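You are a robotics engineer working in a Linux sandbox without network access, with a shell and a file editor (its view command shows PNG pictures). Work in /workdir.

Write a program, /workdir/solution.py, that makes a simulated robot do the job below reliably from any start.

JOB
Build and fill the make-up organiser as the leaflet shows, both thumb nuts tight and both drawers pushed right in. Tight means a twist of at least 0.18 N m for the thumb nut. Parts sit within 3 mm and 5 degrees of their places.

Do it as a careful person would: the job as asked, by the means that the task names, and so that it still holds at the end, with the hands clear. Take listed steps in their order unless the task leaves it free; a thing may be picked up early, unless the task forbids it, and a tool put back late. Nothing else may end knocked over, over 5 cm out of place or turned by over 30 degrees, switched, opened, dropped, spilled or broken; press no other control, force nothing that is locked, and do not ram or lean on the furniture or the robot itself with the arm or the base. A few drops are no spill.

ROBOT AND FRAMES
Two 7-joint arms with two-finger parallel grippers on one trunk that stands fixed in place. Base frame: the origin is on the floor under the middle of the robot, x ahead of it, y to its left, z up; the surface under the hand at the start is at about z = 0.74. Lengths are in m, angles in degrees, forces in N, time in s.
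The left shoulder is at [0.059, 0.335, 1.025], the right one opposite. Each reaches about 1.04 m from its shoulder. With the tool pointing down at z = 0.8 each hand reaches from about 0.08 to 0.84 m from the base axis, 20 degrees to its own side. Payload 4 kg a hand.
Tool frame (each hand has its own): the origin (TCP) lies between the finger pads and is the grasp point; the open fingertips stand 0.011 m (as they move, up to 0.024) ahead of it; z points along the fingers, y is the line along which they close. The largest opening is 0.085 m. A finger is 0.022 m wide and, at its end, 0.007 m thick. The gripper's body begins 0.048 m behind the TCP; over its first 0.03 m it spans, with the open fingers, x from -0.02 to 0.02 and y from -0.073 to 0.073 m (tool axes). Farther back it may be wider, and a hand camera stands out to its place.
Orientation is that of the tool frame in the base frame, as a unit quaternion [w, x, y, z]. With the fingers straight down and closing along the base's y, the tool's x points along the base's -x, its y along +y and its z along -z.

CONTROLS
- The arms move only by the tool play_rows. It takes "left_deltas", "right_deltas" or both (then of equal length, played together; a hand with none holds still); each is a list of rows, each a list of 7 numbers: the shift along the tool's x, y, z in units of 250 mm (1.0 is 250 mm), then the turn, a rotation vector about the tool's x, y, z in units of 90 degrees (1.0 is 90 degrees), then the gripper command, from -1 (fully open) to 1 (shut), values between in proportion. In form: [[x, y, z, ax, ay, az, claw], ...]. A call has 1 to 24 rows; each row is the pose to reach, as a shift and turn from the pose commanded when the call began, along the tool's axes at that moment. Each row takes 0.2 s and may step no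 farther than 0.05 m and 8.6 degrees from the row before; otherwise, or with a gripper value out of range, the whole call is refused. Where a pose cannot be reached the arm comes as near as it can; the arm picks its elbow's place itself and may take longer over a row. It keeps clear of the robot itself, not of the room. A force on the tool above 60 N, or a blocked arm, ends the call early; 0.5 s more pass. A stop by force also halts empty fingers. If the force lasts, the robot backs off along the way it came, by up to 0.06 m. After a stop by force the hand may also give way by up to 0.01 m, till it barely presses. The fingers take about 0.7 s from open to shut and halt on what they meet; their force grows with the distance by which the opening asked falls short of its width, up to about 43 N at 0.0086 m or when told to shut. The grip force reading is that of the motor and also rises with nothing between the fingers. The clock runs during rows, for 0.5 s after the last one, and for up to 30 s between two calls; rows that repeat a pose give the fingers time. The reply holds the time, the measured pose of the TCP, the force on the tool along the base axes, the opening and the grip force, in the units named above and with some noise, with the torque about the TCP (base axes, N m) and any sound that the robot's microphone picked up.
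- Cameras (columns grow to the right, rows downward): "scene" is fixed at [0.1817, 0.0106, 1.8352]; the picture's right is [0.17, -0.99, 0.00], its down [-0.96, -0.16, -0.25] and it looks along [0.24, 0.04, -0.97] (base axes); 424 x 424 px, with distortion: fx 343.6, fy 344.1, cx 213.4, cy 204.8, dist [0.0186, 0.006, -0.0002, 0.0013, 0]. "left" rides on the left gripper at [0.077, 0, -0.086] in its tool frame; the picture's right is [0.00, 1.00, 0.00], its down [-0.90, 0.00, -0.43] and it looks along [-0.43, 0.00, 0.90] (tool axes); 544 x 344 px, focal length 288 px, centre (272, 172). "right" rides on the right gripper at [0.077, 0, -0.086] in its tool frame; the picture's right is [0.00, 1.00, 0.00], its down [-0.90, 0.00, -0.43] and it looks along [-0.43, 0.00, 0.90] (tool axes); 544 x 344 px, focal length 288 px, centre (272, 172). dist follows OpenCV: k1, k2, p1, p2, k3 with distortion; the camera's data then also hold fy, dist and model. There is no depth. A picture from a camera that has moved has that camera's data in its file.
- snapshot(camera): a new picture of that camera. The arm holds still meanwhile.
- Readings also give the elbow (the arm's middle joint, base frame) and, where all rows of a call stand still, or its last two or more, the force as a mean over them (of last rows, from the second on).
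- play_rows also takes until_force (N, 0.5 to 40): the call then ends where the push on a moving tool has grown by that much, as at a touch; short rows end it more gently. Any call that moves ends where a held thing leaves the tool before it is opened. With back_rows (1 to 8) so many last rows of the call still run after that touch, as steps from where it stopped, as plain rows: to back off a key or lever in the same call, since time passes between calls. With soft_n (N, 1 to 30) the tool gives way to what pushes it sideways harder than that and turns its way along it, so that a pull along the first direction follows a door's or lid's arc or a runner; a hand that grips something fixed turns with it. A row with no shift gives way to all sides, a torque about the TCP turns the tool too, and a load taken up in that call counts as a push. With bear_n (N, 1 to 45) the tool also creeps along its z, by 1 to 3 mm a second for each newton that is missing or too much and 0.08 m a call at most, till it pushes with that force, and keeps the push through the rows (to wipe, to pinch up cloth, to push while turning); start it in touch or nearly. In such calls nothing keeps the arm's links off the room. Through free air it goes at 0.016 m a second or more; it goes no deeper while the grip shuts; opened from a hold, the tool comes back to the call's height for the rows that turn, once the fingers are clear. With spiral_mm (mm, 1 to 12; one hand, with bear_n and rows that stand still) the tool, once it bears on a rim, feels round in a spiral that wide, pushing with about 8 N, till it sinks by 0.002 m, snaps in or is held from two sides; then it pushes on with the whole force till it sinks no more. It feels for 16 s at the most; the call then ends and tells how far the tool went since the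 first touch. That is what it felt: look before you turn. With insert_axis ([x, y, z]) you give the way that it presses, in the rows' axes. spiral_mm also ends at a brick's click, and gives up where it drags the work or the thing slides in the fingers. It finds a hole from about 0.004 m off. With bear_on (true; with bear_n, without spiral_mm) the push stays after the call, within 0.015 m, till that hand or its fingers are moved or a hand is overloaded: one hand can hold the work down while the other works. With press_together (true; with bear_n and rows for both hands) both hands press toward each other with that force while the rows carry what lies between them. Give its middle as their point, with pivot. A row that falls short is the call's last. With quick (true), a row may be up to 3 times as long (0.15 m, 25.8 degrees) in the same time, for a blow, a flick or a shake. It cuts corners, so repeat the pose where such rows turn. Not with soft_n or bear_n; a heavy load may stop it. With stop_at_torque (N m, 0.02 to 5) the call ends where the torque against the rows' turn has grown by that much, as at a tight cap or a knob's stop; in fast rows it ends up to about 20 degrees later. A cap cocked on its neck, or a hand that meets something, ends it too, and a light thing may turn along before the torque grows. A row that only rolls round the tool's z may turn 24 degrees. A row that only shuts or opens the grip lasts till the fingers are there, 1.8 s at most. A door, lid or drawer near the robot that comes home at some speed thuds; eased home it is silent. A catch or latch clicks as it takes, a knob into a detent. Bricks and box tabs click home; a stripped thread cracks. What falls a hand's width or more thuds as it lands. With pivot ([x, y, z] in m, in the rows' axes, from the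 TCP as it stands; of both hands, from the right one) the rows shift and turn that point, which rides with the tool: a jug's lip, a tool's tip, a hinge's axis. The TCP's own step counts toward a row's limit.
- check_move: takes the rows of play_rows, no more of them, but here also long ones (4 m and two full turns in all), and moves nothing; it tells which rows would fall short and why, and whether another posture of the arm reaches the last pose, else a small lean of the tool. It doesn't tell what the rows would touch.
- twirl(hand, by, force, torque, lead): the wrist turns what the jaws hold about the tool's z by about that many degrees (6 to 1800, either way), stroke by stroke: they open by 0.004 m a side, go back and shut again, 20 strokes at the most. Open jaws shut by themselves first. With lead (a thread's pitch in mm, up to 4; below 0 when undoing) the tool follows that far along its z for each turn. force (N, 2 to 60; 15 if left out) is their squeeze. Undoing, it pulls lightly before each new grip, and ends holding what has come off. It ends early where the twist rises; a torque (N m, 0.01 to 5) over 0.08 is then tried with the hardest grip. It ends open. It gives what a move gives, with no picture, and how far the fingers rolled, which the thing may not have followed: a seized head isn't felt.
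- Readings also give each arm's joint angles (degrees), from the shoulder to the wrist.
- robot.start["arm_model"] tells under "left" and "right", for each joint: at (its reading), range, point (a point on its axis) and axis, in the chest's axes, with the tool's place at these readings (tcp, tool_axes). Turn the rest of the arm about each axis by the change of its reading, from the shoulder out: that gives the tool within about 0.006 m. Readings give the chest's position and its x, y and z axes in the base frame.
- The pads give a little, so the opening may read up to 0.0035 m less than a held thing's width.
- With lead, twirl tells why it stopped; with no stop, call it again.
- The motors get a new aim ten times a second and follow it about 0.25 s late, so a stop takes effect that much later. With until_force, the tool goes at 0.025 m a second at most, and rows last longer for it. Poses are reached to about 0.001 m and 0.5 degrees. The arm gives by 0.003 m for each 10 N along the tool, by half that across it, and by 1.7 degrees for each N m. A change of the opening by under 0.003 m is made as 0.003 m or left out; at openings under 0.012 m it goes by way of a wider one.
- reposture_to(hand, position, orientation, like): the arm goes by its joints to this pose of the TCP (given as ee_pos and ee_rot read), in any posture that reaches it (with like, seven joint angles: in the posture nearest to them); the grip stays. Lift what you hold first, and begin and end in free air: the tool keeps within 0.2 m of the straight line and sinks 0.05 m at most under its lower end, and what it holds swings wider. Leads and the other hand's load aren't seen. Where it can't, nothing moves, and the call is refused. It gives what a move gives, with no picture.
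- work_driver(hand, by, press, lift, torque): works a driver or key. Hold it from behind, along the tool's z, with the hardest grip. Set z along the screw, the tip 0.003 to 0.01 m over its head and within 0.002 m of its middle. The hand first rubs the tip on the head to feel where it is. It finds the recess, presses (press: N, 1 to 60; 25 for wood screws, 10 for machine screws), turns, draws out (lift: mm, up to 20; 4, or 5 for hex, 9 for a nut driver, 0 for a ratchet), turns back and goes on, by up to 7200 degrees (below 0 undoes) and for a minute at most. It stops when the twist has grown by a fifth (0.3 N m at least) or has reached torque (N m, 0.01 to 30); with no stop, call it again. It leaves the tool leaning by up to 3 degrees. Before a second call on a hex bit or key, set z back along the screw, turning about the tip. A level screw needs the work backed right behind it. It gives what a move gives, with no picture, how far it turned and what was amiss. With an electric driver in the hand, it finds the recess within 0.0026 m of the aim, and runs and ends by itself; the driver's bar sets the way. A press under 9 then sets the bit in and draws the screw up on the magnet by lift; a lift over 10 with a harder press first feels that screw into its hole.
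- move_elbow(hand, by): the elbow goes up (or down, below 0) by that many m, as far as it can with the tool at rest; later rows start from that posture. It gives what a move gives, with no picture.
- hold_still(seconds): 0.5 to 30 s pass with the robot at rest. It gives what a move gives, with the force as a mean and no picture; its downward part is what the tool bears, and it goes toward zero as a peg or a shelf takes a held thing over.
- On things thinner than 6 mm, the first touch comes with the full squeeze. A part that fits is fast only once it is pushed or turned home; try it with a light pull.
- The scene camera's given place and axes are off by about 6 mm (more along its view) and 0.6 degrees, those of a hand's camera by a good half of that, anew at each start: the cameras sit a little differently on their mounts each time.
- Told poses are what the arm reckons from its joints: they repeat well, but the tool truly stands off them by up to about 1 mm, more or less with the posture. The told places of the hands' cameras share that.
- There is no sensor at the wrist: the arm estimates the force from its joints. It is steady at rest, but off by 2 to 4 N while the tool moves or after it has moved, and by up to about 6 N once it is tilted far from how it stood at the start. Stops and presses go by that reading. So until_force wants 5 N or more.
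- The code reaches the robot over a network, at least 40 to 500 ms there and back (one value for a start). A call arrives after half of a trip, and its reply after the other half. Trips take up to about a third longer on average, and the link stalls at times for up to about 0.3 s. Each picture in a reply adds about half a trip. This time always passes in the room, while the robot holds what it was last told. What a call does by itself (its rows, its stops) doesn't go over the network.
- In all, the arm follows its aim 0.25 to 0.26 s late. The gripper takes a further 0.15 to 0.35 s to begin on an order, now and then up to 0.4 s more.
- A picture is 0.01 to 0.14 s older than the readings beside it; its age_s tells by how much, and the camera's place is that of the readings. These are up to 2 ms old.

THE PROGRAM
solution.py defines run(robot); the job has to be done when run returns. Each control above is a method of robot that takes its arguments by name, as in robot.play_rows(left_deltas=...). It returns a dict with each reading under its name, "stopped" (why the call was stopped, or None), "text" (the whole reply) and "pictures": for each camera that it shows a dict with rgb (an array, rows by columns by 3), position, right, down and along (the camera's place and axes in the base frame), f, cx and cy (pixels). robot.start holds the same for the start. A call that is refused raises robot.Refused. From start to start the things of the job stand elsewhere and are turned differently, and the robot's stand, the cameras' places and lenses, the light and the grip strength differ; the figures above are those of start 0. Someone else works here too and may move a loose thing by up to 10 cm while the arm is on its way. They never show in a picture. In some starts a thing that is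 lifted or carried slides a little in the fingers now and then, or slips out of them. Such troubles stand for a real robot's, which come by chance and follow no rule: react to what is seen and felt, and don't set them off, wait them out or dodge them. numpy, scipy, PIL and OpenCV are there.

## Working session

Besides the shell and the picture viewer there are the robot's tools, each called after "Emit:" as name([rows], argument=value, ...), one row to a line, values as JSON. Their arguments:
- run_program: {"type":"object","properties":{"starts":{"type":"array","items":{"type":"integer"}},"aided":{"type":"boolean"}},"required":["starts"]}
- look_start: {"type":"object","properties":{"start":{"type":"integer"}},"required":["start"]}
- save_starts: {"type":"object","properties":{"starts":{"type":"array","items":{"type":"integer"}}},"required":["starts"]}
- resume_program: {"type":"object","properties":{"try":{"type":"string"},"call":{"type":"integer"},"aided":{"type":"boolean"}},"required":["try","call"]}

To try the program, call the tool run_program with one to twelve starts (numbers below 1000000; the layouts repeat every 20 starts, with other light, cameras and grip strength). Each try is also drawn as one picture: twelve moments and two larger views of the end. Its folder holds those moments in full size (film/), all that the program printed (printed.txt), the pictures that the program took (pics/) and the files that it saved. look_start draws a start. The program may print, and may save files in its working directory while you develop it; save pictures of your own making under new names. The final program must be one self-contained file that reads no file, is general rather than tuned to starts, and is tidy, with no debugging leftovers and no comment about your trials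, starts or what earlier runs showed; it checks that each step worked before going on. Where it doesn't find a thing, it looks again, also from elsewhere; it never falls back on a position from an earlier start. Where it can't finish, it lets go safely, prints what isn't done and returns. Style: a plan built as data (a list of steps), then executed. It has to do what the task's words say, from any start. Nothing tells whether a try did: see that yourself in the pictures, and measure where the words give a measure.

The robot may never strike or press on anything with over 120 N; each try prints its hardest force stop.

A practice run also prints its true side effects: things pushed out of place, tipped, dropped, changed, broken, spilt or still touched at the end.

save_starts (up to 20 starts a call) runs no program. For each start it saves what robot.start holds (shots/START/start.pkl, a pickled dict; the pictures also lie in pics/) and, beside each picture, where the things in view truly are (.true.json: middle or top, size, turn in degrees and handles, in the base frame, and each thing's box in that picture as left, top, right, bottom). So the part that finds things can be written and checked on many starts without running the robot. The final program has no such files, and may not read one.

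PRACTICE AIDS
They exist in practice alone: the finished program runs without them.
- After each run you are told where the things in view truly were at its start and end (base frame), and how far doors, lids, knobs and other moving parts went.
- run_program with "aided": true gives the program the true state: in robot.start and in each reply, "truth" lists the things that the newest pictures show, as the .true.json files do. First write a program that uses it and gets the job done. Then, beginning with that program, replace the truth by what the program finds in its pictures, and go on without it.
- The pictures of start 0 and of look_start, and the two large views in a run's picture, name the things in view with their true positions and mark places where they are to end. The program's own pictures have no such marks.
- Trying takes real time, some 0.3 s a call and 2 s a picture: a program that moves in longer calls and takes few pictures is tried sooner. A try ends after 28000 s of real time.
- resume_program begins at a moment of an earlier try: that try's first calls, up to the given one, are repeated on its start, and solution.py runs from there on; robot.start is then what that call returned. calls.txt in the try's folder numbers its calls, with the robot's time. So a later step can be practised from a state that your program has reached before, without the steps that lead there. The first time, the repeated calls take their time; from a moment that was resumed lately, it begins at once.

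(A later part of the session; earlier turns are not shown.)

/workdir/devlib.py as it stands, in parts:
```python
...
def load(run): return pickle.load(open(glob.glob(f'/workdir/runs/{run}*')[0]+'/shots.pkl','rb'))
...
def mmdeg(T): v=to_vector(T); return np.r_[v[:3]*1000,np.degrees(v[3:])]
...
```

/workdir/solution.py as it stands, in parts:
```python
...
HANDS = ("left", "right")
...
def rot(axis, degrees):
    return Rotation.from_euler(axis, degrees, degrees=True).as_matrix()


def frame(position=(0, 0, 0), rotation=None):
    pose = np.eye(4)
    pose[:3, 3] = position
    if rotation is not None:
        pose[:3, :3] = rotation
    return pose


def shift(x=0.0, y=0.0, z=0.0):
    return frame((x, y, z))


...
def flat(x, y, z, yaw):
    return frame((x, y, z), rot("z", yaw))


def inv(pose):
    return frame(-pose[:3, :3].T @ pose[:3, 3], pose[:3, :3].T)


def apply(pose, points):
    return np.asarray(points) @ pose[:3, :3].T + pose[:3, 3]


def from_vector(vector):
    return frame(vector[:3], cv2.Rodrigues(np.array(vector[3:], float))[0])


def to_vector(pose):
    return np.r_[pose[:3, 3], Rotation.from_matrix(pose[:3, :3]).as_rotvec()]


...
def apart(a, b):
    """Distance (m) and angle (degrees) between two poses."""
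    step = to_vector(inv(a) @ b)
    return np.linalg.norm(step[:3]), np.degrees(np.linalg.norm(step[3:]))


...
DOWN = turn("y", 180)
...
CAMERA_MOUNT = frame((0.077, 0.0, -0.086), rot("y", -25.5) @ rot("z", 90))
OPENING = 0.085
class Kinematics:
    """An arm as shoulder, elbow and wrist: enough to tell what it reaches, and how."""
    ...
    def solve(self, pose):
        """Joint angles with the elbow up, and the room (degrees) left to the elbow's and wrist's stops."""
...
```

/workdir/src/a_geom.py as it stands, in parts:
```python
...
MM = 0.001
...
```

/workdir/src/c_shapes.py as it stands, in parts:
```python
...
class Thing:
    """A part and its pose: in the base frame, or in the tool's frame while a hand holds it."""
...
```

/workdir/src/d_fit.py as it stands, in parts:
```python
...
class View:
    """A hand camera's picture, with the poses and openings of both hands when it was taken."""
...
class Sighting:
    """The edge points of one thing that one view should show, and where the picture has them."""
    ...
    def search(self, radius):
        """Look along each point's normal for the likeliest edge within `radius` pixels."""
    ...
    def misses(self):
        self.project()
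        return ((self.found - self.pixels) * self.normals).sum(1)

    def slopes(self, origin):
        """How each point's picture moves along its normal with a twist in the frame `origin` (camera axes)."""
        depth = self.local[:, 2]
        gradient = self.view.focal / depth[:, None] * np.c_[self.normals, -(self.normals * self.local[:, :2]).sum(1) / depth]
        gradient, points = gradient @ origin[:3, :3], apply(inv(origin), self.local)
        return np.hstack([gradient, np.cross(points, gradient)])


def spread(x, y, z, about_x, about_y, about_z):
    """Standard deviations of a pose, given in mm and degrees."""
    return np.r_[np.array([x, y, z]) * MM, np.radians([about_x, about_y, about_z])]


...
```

```bash
cd /workdir/src && cat > e_rig.py <<'E'


# ---------------------------------------------------------------- moving the robot

class Trouble(Exception):
    """A step didn't go as it should."""


class Rig:
    """The robot's newest readings, its arms and the calibration of the hand cameras."""

    def __init__(self, robot):
        self.robot = robot
        self.readings = robot.start
        self.mounts = {hand: CAMERA_MOUNT.copy() for hand in HANDS}
        self.arms = {hand: Arm(self, hand) for hand in HANDS}

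    def call(self, control, **arguments):
        try:
            self.readings = getattr(self.robot, control)(**arguments)
        except self.robot.Refused as refusal:
            raise Trouble(f"{control} was refused: {refusal}")
        return self.readings

    def tools(self):
        return {hand: arm.pose() for hand, arm in self.arms.items()}

    def look(self, hand):
        """A picture of that hand's camera, once the arm is at rest."""
        self.call("hold_still", seconds=0.5)
        picture = self.robot.snapshot(camera=hand)["pictures"][hand]
        axes = Rotation.from_matrix(np.array([picture["right"], picture["down"], picture["along"]]).T)
        tool = frame(picture["position"], axes.as_matrix()) @ inv(CAMERA_MOUNT)
        self.arms[hand].note_pictured(tool)
        gaps = {name: arm.gap() for name, arm in self.arms.items()}
        return View(picture, hand, {**self.tools(), hand: tool}, gaps, self.mounts)


class Arm:
    """One arm. Poses are those of the TCP, in the frame in which its camera's places are told."""

    def __init__(self, rig, hand):
        self.rig, self.hand = rig, hand
        self.kinematics = Kinematics(rig.robot.start, hand)
        self.offset = np.zeros(3)
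        self.aim = self.told()
        self.claw = -1.0
        self.load = None

    def reading(self, name):
        return self.rig.readings[f"{self.hand}_{name}"]

    def told(self):
        w, x, y, z = self.reading("ee_rot")
        return frame(self.reading("ee_pos"), Rotation.from_quat([x, y, z, w]).as_matrix())

    def pose(self):
        return shift(*self.offset) @ self.told()

    def aimed(self):
        return shift(*self.offset) @ self.aim

    def gap(self):
        return self.reading("finger_gap")

    def force(self):
        return np.array(self.reading("ft_force"))

    def note_pictured(self, tool):
        self.offset = tool[:3, 3] - self.told()[:3, 3]

    def play(self, poses, free=True, **options):
        """Play poses as rows. Gives why the call was stopped, if it was."""
        poses = [shift(*-self.offset) @ pose for pose in poses]
        while poses:
            count = min(len(poses), 20)
            steps = [to_vector(inv(self.aim) @ pose) for pose in poses[:count]]
            rows = [[float(value) for value in (*step[:3] / 0.25, *step[3:] / (np.pi / 2), self.claw)] for step in steps]
            stopped = self.rig.call("play_rows", **{self.hand + "_deltas": rows}, **options)["stopped"]
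            self.aim, poses = poses[count - 1], poses[count:]
            distance, angle = apart(self.aim, self.told())
            short = free and (distance > 0.004 or angle > 2)
            if stopped or short:
                self.aim = self.told()
                return stopped or "it fell short"
        return None

    def line(self, target, pace=0.04, **options):
        """Go straight to a pose, by at most `pace` m a row."""
        start = self.aimed()
        step = to_vector(inv(start) @ target)
        count = max(1, int(np.ceil(max(np.linalg.norm(step[:3]) / pace, np.degrees(np.linalg.norm(step[3:])) / 7.5))))
        return self.play([start @ from_vector(step * row / count) for row in range(1, count + 1)], **options)

    def go(self, target, pace=0.04):
        """Go straight to a pose through free air."""
        stopped = self.line(target, pace)
        if stopped:
            raise Trouble(f"the {self.hand} arm didn't get where it should: {stopped}")

    def swing(self, target):
        """Go to a pose by the joints, ending with the elbow up."""
        joints, _ = self.kinematics.solve(target)
        joints[6] = np.clip(joints[6], -170, 170)
        told = shift(*-self.offset) @ target
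        x, y, z, w = Rotation.from_matrix(told[:3, :3]).as_quat()
        stopped = self.rig.call("reposture_to", hand=self.hand, position=told[:3, 3].tolist(),
                                orientation=[float(w), float(x), float(y), float(z)], like=joints.tolist())["stopped"]
        self.aim = told if apart(told, self.told())[0] < 0.003 else self.told()
        if stopped:
            raise Trouble(f"the {self.hand} arm didn't get where it should: {stopped}")

    def jaws(self, gap):
        self.claw = float(np.clip(1 - 2 * gap / OPENING, -1, 1))
        return self.play([self.aimed()], free=False)
E
cd ..; cat > exp_lib.py <<'E'

import pickle, time
def tool(p,yaw=0,pitch=0,roll=0): return frame(p,rot('z',yaw)@rot('y',-pitch)@rot('x',roll))@DOWN
def eye(target,dist,yaw,pitch,roll=0):
    T=tool((0,0,0),yaw,pitch,roll); C=T@CAMERA_MOUNT
    T[:3,3]=np.array(target)-C[:3,2]*dist-C[:3,3]
    return T
SHOTS=[]
def snap(rig,h,tag=''):
    v=rig.look(h)
    SHOTS.append(dict(rgb=v.rgb.astype(np.uint8),f=v.focal,cx=v.centre[0]+.5,cy=v.centre[1]+.5,hand=h,tools=v.tools,gaps=v.gaps,tag=tag,offset=rig.arms[h].offset.copy(),joints=rig.arms[h].reading('joint angles')))
    return v
def show(a,tag=''):
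    print(tag,a.rig.readings['clock'],'p',np.round(a.pose()[:3,3]*1000,1),'aim-p',np.round((a.aimed()[:3,3]-a.pose()[:3,3])*1000,1),'F',a.reading('ft_force'),'M',a.reading('wrist_torque'),'gap',a.gap(),a.reading('finger_force'),notes(a.rig))
def notes(rig): return [l for l in rig.readings['text'].split('\n') if not l.startswith(('left_','right_','chest','clock','left joints','right joints'))]
def save(): pickle.dump(SHOTS,open('shots.pkl','wb'))
E
cat >> devlib.py <<'E'
def views2(S,mounts): return [View(s,s['hand'],s['tools'],s['gaps'],mounts) for s in S]
E
cat src/[a-e]_*.py exp_lib.py > solution.py; cat >> solution.py <<'E'
def run(robot):
    rig=Rig(robot); L=rig.arms['left'];R=rig.arms['right']
    def see(a,T,tag,straight=False):
        q,room=a.kinematics.solve(T)
        if room<0 or abs(q[6])>165: print('skip',tag,q.round(),room); return
        try:
            if straight: a.go(T)
            else: a.swing(T)
            snap(rig,a.hand,tag)
        except Trouble as e: print(tag,e,notes(rig))
    try:
        R.swing(tool((0.35,-0.55,1.1),150))
        for yaw in (18,63,108,153,198,243,288): see(L,tool((0.50,0.152,0.88),yaw),'spinL')
        B=flat(.516,.152,.75,-72)
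        for u in (-.11,0,.11):
            for yaw,p in ((18,-20),(18,15),(198,-20),(198,0)):
                see(L,eye(apply(B,(u,0,0)),0.21,yaw,p),'base')
        for u in (-.11,0,.11):
            for yaw,p in ((1,-20),(181,-20),(181,15)):
                see(L,eye((.322,.13+u,.755),0.2,yaw,p),'deck')
        for c in ((.305,.366,.76),(.341,.492,.76)):
            for yaw,p in ((90,-20),(180,10),(270,10),(90,10)):
                see(L,eye(c,0.19,yaw,p),'drawer')
        L.swing(tool((0.45,0.45,1.0),180))
        for yaw,p in ((178,-20),(178,0),(135,0),(88,15),(225,0),(268,15),(45,0)):
            see(L,eye((.527,.456,.80),0.23,yaw,p),'walls')
        L.swing(tool((0.4,0.55,1.1),180))
        R.swing(tool((0.50,0.1,1.1),108))
        for yaw in (63,108,153,198,243,288): see(R,tool((0.50,0.13,0.88),yaw),'spinR')
        R.swing(tool((0.50,0.1,1.05),180))
        for yaw,p in ((174,-20),(174,0),(120,0),(84,15),(230,0),(264,15)):
            see(R,eye((.40,-.105,.83),0.32,yaw,p),'panels')
        R.swing(tool((0.40,-0.3,1.0),180))
        for c,d,tag in (((.32,-.245,.75),.21,'nut'),((.45,-.29,.80),.22,'lipstick'),((.581,-.343,.82),.2,'cup'),((.682,-.169,.82),.2,'cup')):
            for yaw,p in ((60,-20),(60,10),(150,0),(240,0)):
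                see(R,eye(c,d,yaw,p),tag)
    finally:
        save()
E
```

```text
(no output)
```

Emit:
run_program(starts=[0], aided=true)

```text
start 0: the program ran to its end; ended at 554 s after 207 calls; force stops 0; side effects: none; picture: runs/006_start0/film.png
truly, at the start (base frame, m): organiser base middle [0.516, 0.152, 0.777], turned -72.0 degrees; stepped wall panel middle [0.53, 0.519, 0.789], turned -92.0 degrees; stepped wall panel middle [0.528, 0.477, 0.789], turned -92.0 degrees; stepped wall panel middle [0.526, 0.435, 0.789], turned -92.0 degrees; stepped wall panel middle [0.525, 0.393, 0.789], turned -92.0 degrees; slotted divider middle [0.401, -0.083, 0.785], turned 174.0 degrees; mirror panel middle [0.397, -0.127, 0.837], turned 174.0 degrees; deck board middle [0.322, 0.13, 0.753], turned -89.0 degrees; small drawer middle [0.305, 0.366, 0.759], turned -179.0 degrees; brush cup middle [0.581, -0.343, 0.789], turned 154.0 degrees; small drawer middle [0.341, 0.492, 0.759], turned -13.0 degrees; brush cup middle [0.682, -0.169, 0.789], turned 88.0 degrees; lipstick middle [0.442, -0.344, 0.781], turned -57.0 degrees; lipstick middle [0.415, -0.219, 0.781], turned -77.0 degrees; lipstick middle [0.485, -0.287, 0.781], turned -112.0 degrees; thumb nut middle [0.292, -0.223, 0.746], turned -7.0 degrees
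truly, at the end (base frame, m): organiser base middle [0.516, 0.152, 0.777], turned -72.0 degrees; stepped wall panel middle [0.53, 0.519, 0.789], turned -92.0 degrees; stepped wall panel middle [0.528, 0.477, 0.789], turned -92.0 degrees; stepped wall panel middle [0.526, 0.435, 0.789], turned -92.0 degrees; stepped wall panel middle [0.525, 0.393, 0.789], turned -92.0 degrees; slotted divider middle [0.401, -0.083, 0.785], turned 174.0 degrees; mirror panel middle [0.397, -0.127, 0.837], turned 174.0 degrees; deck board middle [0.322, 0.13, 0.753], turned -89.0 degrees; small drawer middle [0.305, 0.366, 0.759], turned -179.0 degrees; brush cup middle [0.581, -0.343, 0.789], turned 154.0 degrees; small drawer middle [0.341, 0.492, 0.759], turned -13.0 degrees; brush cup middle [0.682, -0.169, 0.789], turned 88.0 degrees; lipstick middle [0.442, -0.344, 0.781], turned -57.0 degrees; lipstick middle [0.415, -0.219, 0.781], turned -77.0 degrees; lipstick middle [0.485, -0.287, 0.781], turned -112.0 degrees; thumb nut middle [0.292, -0.223, 0.746], turned -7.0 degrees
skip deck [ 13.  30.   0. 113.  -6.  57. 170.] 28.297198381292347
skip deck [  35.   10.    0.  154.   90.   12. -124.] -12.673152548152984
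skip nut [   3.   11.    0.  143.  -23.   22. -102.] -2.127203032726328
skip cup [  22.   76.    0.    0.   14.  119. -137.] -40.34163853685712
```

```bash
cd /workdir; cat >> devlib.py <<'E'
def per_line(thing,views,scene=(),radius=2,only=None,minn=8):
    acc={}
    for v in views:
        s=Sighting(thing,v,list(scene))
        if not len(s.points): continue
        s.search(radius); m=s.misses(); J=s.slopes(s.relative)[:,:3]
        for g,j,e,st in zip(s.groups,J,m,s.strength):
            if st>0.5: acc.setdefault(g,[]).append(np.r_[j*MM,e])
    out={}
    for g in sorted(acc):
        a=np.array(acc[g])
        if len(a)<minn: continue
        w=np.ones(len(a))
        for k in range(8):
            x=np.linalg.solve((a[:,:3]*w[:,None]).T@a[:,:3]+np.eye(3)*0.02*len(a),(a[:,:3]*w[:,None]).T@a[:,3]); r=a[:,3]-a[:,:3]@x; w=1/(1+(r/0.5)**2)
        ln=thing.shape.lines[g-1] if g-1<len(thing.shape.lines) else g
        out[g]=(ln,x,len(a),np.median(np.abs(r)))
    return out
def report(out):
    for g,(ln,x,n,r) in out.items():
        print(g,(str(np.round(ln[0],1))+str(np.round(ln[1],1))).replace(' ',',').replace(',,',',').replace(',,',',') if not np.isscalar(ln) else '',np.round(x,2),n,'%.2f'%r)
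E
cat > t3.py <<'E'
from devlib import *
S=load('006')
mounts={h:CAMERA_MOUNT.copy() for h in HANDS}
V=views2(S,mounts)
tag=lambda *t:[v for v,s in zip(V,S) if s['tag'] in t]
base=Thing('base',flat(.516,.152,.751,-72.4))
for name,vs in (('spinL',tag('spinL')),('spinR',tag('spinR')),('all',tag('spinL','base','spinR'))):
    print(name,fit({base:spread(20,20,5,.15,.15,20)},vs,[],radii=(10,8,5,3,2,1.5,1.5),calibrate=True).values())
    print('base',mmdeg(base.pose))
    for h in HANDS: print(h,mmdeg(mounts[h]@inv(CAMERA_MOUNT))[3:], (mounts[h][:3,3]-CAMERA_MOUNT[:3,3])*1000)
for v in vs:
    s=S[V.index(v)]; print(s['tag'],v.tools[v.hand][:3,:3]@mmdeg(v.error)[:3],mmdeg(v.error)[3:],'off',s['offset']*1000,np.round(s['joints']))
report(per_line(base,vs))
pickle.dump(mounts,open('tmp/mounts0.pkl','wb'))
E
python3 t3.py
```

```text
spinL dict_values([np.float64(0.8987637821583695)])
base [516.024 151.043 750.076  -0.28    0.111 -72.486]
left [-0.224  0.049  0.014] [ 3.242 -0.404 -0.323]
right [0. 0. 0.] [0. 0. 0.]
spinR dict_values([np.float64(0.9098394400988061)])
base [516.915 151.381 747.539  -0.395   0.172 -72.501]
left [-0.224  0.049  0.014] [ 3.242 -0.404 -0.323]
right [0.12  0.156 0.028] [ 0.987 -1.352 -1.036]
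all dict_values([np.float64(0.893735130848533)])
base [516.249 151.281 755.682  -0.265   0.088 -72.333]
left [-0.22   0.011 -0.151] [ 3.343 -0.634 -5.742]
right [ 0.158  0.117 -0.143] [ 0.969 -1.362 -9.091]
spinL [0.178 0.221 0.089] [ 0.    -0.012 -0.018] off [-0.106 -1.361  0.012] [ 20.  32.  -3.  95.   2.  52. 139.]
spinL [0.073 0.027 0.181] [ 0.001 -0.022  0.034] off [-0.042 -1.137 -0.147] [21. 32. -1. 95.  0. 52. 96.]
spinL [ 0.3    0.253 -0.001] [0.019 0.04  0.028] off [-0.473 -1.308  0.131] [22. 32. -0. 95.  0. 53. 50.]
spinL [0.221 0.214 0.199] [-0.012  0.029  0.076] off [-0.433 -1.339  0.061] [22. 32.  0. 95. -0. 52.  6.]
spinL [ 0.201  0.095 -0.057] [ 0.003 -0.019 -0.01 ] off [-0.302 -1.488  0.128] [ 23.  32.   2.  95.  -1.  52. -38.]
spinL [ 0.272  0.177 -0.036] [ 0.004  0.017 -0.054] off [-0.335 -1.562  0.213] [ 23.  32.   1.  96.  -1.  52. -84.]
spinL [0.25  0.195 0.208] [-0.023  0.017 -0.047] off [-0.231 -1.577  0.289] [  23.   32.    2.   95.   -1.   52. -128.]
base [ 0.059  0.34  -0.21 ] [-0.011 -0.01  -0.014] off [-0.007 -1.225  0.158] [  1.  44.  -4.  82.  -5.  72. 160.]
base [-0.157 -0.41  -0.131] [0.012 0.001 0.   ] off [ 0.059 -0.957  0.535] [ 18.  23.  -2. 126.  27.  22. 118.]
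base [ 0.139 -0.278  0.045] [-0.028  0.005  0.023] off [-0.347 -1.277  0.171] [ 21.  23.   1. 127.  40.  19. -75.]
base [ 0.055 -0.075 -0.202] [ 0.016  0.002 -0.022] off [-0.491 -1.162  0.055] [  8.  31.  -1. 104.   1.  45. -27.]
base [ 0.229  0.444 -0.057] [-0.005 -0.005 -0.03 ] off [-0.171 -1.48  -0.022] [ 12.  50.  -3.  70.  -9.  78. 151.]
base [ 0.252 -0.291 -0.097] [ 0.009  0.006 -0.   ] off [-0.093 -1.142  0.318] [ 30.  30.  -2. 112.  24.  31. 110.]
base [ 0.046 -0.011 -0.138] [-0.013 -0.022 -0.003] off [-0.467 -1.337  0.256] [ 33.  29.   0. 113.  33.  29. -79.]
base [ 0.111  0.028 -0.244] [-0.002 -0.013  0.025] off [-0.338 -1.461  0.454] [ 20.  37.   0.  92.   0.  51. -38.]
base [ 0.228  0.091 -0.234] [-0.001 -0.008  0.012] off [-0.093 -1.172  0.41 ] [ 20.  59.  -3.  50. -10.  87. 141.]
base [ 0.092 -0.241  0.415] [-0.001 -0.005  0.016] off [-0.273 -1.181 -0.075] [ 39.  38.  -1.  94.  20.  42. 107.]
base [0.286 0.083 0.098] [ 0.006  0.009 -0.015] off [-0.206 -1.714  0.255] [ 42.  38.   2.  95.  26.  39. -78.]
base [0.065 0.066 0.044] [ 0.023 -0.008 -0.004] off [-0.268 -1.439  0.214] [ 29.  46.  -0.  74.   0.  60. -47.]
spinR [-0.439 -0.214 -0.293] [-0.018 -0.018  0.024] off [ 0.322 -0.226 -0.08 ] [  47.   53.    1.   53.   -1.   74. -162.]
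spinR [-0.469 -0.514  0.379] [-0.004  0.017  0.001] off [ 0.098 -0.071 -0.142] [  46.   53.    1.   54.   -1.   74. -118.]
spinR [-0.458 -0.082  0.136] [-0.019  0.004  0.098] off [-0.128 -0.503 -0.129] [ 46.  53.  -1.  54.   1.  74. -74.]
spinR [-0.314 -0.027 -0.524] [ 0.002 -0.031 -0.019] off [-0.22  -0.823  0.196] [ 46.  53.  -0.  53.   1.  74. -28.]
spinR [-0.446 -0.045  0.073] [ 0.019  0.006 -0.089] off [-0.016 -1.273 -0.105] [45. 53. -2. 53.  2. 74. 16.]
spinR [-0.77  -0.044  0.323] [ 0.021  0.025 -0.017] off [ 0.492 -1.242 -0.308] [46. 53. -2. 54.  2. 73. 61.]
1 [-170.,-70.,0.][170.,-70.,0.] [ 0.   -0.98 -0.12] 1061 0.14
2 [-170.,70.,0.][170.,70.,0.] [-0.   -0.59 -0.01] 967 0.19
3 [-170.,-70.,0.][-170.,70.,0.] [-0.04 -0.    0.11] 343 0.17
4 [170.,-70.,0.][170.,70.,0.] [0.03 0.   0.11] 382 0.13
5 [-131.9,-46.4,0.,][-126.1,-46.4,0.,] [-0.    0.14 -0.09] 34 0.16
6 [-131.9,-25.6,0.,][-126.1,-25.6,0.,] [ 0.   -0.02  0.02] 30 0.08
7 [-131.9,-46.4,0.,][-131.9,-25.6,0.,] [ 0.1   0.   -0.23] 155 0.13
8 [-126.1,-46.4,0.,][-126.1,-25.6,0.,] [-0.15  0.    0.19] 158 0.15
9 [-131.9,18.6,0.,][-126.1,18.6,0.,] [-0.    0.2   0.32] 34 0.21
10 [-131.9,39.4,0.,][-126.1,39.4,0.,] [ 0.   -0.07 -0.01] 34 0.16
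11 [-131.9,18.6,0.,][-131.9,39.4,0.,] [ 0.08 -0.   -0.2 ] 170 0.11
12 [-126.1,18.6,0.,][-126.1,39.4,0.,] [-0.22  0.    0.44] 170 0.16
13 [-45.9,-46.4,0.,][-40.1,-46.4,0.,] [ 0.    0.3  -0.06] 50 0.17
14 [-45.9,-25.6,0.,][-40.1,-25.6,0.,] [-0.   -0.09 -0.11] 50 0.08
15 [-45.9,-46.4,0.,][-45.9,-25.6,0.,] [ 0.22 -0.   -0.06] 250 0.16
16 [-40.1,-46.4,0.,][-40.1,-25.6,0.,] [-0.26  0.    0.19] 249 0.17
17 [-45.9,18.6,0.,][-40.1,18.6,0.,] [0.   0.21 0.25] 50 0.16
18 [-45.9,39.4,0.,][-40.1,39.4,0.,] [-0.   -0.07  0.25] 50 0.12
19 [-45.9,18.6,0.,][-45.9,39.4,0.,] [ 0.2  -0.    0.12] 250 0.13
20 [-40.1,18.6,0.,][-40.1,39.4,0.,] [-0.27 -0.    0.32] 249 0.16
21 [,40.1,-46.4,0.,][,45.9,-46.4,0.,] [ 0.    0.23 -0.16] 50 0.11
22 [,40.1,-25.6,0.,][,45.9,-25.6,0.,] [-0.   -0.05  0.07] 50 0.13
23 [,40.1,-46.4,0.,][,40.1,-25.6,0.,] [0.19 0.   0.07] 250 0.14
24 [,45.9,-46.4,0.,][,45.9,-25.6,0.,] [-0.23  0.   -0.02] 250 0.15
25 [40.1,18.6,0.,][45.9,18.6,0.,] [-0.    0.27  0.15] 50 0.13
26 [40.1,39.4,0.,][45.9,39.4,0.,] [-0.   -0.05  0.18] 50 0.16
27 [40.1,18.6,0.,][40.1,39.4,0.,] [ 0.21 -0.    0.23] 250 0.10
28 [45.9,18.6,0.,][45.9,39.4,0.,] [-0.22 -0.    0.19] 250 0.15
29 [126.1,-46.4,0.,][131.9,-46.4,0.,] [ 0.    0.28 -0.06] 35 0.17
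30 [126.1,-25.6,0.,][131.9,-25.6,0.,] [-0.   -0.07 -0.02] 36 0.10
31 [126.1,-46.4,0.,][126.1,-25.6,0.,] [0.14 0.   0.19] 180 0.12
32 [131.9,-46.4,0.,][131.9,-25.6,0.,] [-0.1  -0.   -0.29] 178 0.14
33 [126.1,18.6,0.,][131.9,18.6,0.,] [-0.    0.26  0.03] 34 0.17
34 [126.1,39.4,0.,][131.9,39.4,0.,] [ 0.   -0.07  0.08] 34 0.09
35 [126.1,18.6,0.,][126.1,39.4,0.,] [ 0.2  -0.    0.34] 170 0.11
36 [131.9,18.6,0.,][131.9,39.4,0.,] [-0.28 -0.    0.08] 170 0.10
37 [-36.8,-41.8,0.,][-17.2,-41.8,0.,] [ 0.    0.22 -0.12] 209 0.16
38 [-36.8,-22.2,0.,][-17.2,-22.2,0.,] [-0.    0.06 -0.1 ] 225 0.14
39 [-36.8,-41.8,0.,][-36.8,-22.2,0.,] [ 0.05 -0.   -0.05] 220 0.11
40 [-17.2,-41.8,0.,][-17.2,-22.2,0.,] [-0.05 -0.   -0.08] 219 0.15
41 [,-9.8,-41.8,0.,][,9.8,-41.8,0.,] [ 0.    0.19 -0.18] 223 0.14
42 [,-9.8,-22.2,0.,][,9.8,-22.2,0.,] [-0.   -0.01 -0.11] 225 0.08
43 [,-9.8,-41.8,0.,][,-9.8,-22.2,0.,] [ 0.12 -0.   -0.03] 225 0.12
44 [,9.8,-41.8,0.,][,9.8,-22.2,0.,] [-0.09  0.   -0.04] 225 0.11
45 [,17.2,-41.8,0.,][,36.8,-41.8,0.,] [ 0.    0.13 -0.17] 208 0.14
46 [,17.2,-22.2,0.,][,36.8,-22.2,0.,] [ 0.    0.03 -0.11] 225 0.11
47 [,17.2,-41.8,0.,][,17.2,-22.2,0.,] [ 0.05 -0.   -0.01] 217 0.11
48 [,36.8,-41.8,0.,][,36.8,-22.2,0.,] [-0.08 -0.   -0.05] 219 0.15
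1999  [ 0.03  0.31 -0.  ] 95 0.18
2001  [-0.01 -0.24 -0.  ] 90 0.13
2003  [-0.01  0.08  0.  ] 69 0.17
2005  [ 0.01 -0.17 -0.  ] 55 0.20
2007  [-0.02 -0.29 -0.  ] 96 0.16
2009  [-0.01  0.33 -0.  ] 111 0.18
2011  [ 0.06 -0.18  0.  ] 64 0.18
2013  [-0.   0.2  0. ] 71 0.54
```

```bash
cd /workdir && ls && ls src && wc -l src/* *.py && cat src/a_geom.py src/b_arm.py
```

```text
dev_kin.py
devlib.py
dump.py
exp_lib.py
mont.py
mv.py
pics
rect.py
runs
shots
solution.py
src
start0
summ.py
t1.py
t2.py
t3.py
tmp
a_geom.py
b_arm.py
c_shapes.py
d_fit.py
e_rig.py
   69 src/a_geom.py
   36 src/b_arm.py
  235 src/c_shapes.py
  188 src/d_fit.py
  115 src/e_rig.py
   17 dev_kin.py
   70 devlib.py
    9 dump.py
   16 exp_lib.py
   12 mont.py
   48 mv.py
   18 rect.py
  697 solution.py
   14 summ.py
   13 t1.py
    5 t2.py
   14 t3.py
 1576 total
import numpy as np
import cv2
from scipy.spatial.transform import Rotation

MM = 0.001
HANDS = ("left", "right")


# ---------------------------------------------------------------- geometry

def rot(axis, degrees):
    return Rotation.from_euler(axis, degrees, degrees=True).as_matrix()


def frame(position=(0, 0, 0), rotation=None):
    pose = np.eye(4)
    pose[:3, 3] = position
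    if rotation is not None:
        pose[:3, :3] = rotation
    return pose


def shift(x=0.0, y=0.0, z=0.0):
    return frame((x, y, z))


def turn(axis, degrees):
    return frame(rotation=rot(axis, degrees))


def flat(x, y, z, yaw):
    return frame((x, y, z), rot("z", yaw))


def inv(pose):
    return frame(-pose[:3, :3].T @ pose[:3, 3], pose[:3, :3].T)


def apply(pose, points):
    return np.asarray(points) @ pose[:3, :3].T + pose[:3, 3]


def from_vector(vector):
    return frame(vector[:3], cv2.Rodrigues(np.array(vector[3:], float))[0])


def to_vector(pose):
    return np.r_[pose[:3, 3], Rotation.from_matrix(pose[:3, :3]).as_rotvec()]


def yaw_of(pose):
    return np.degrees(np.arctan2(pose[1, 0], pose[0, 0]))


def wrap(degrees, period=360.0):
    return (degrees + period / 2) % period - period / 2


def apart(a, b):
    """Distance (m) and angle (degrees) between two poses."""
    step = to_vector(inv(a) @ b)
    return np.linalg.norm(step[:3]), np.degrees(np.linalg.norm(step[3:]))


def unit(vector):
    return vector / (np.linalg.norm(vector, axis=-1, keepdims=True) + 1e-12)


DOWN = turn("y", 180)


# ---------------------------------------------------------------- the arms

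CAMERA_MOUNT = frame((0.077, 0.0, -0.086), rot("y", -25.5) @ rot("z", 90))
OPENING = 0.085


class Kinematics:
    """An arm as shoulder, elbow and wrist: enough to tell what it reaches, and how."""

    def __init__(self, start, hand):
        model = start["arm_model"][hand]
        points = np.array(model["point"])
        self.sign = 1 if hand == "left" else -1
        self.shoulder = np.array(start["chest position"]) + [points[0, 0], points[0, 1], points[1, 2]]
        self.upper = np.linalg.norm(points[3] - points[1])
        self.fore = np.linalg.norm(points[5] - points[3])
        self.hand = np.linalg.norm(np.array(model["tcp"]) - points[5])

    def solve(self, pose):
        """Joint angles with the elbow up, and the room (degrees) left to the elbow's and wrist's stops."""
        reach = pose[:3, 3] - self.hand * pose[:3, 2] - self.shoulder
        cosine = (reach @ reach - self.upper ** 2 - self.fore ** 2) / (2 * self.upper * self.fore)
        elbow = np.arccos(np.clip(cosine, -1, 1))
        pan = np.degrees(np.arctan2(reach[1], reach[0]))
        lift = np.degrees(np.arctan2(np.hypot(reach[0], reach[1]), reach[2])
                          - np.arctan2(self.fore * np.sin(elbow), self.upper + self.fore * np.cos(elbow)))
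        elbow = np.degrees(elbow)
        wrist = (rot("z", pan) @ rot("y", lift + elbow)).T @ pose[:3, :3] @ rot("z", 180)
        roll = np.degrees(np.arctan2(wrist[1, 2], wrist[0, 2]))
        bend = np.degrees(np.arccos(np.clip(wrist[2, 2], -1, 1)))
        spin = np.degrees(np.arctan2(wrist[2, 1], -wrist[2, 0]))
        joints = np.array([-self.sign * pan, lift, 0, elbow, self.sign * roll, bend, self.sign * spin])
        room = min(elbow - 12 - 200 * max(cosine - 1, 0), 141 - elbow, 115 - bend, bend - 12, 110 - abs(roll))
        return joints, room
```

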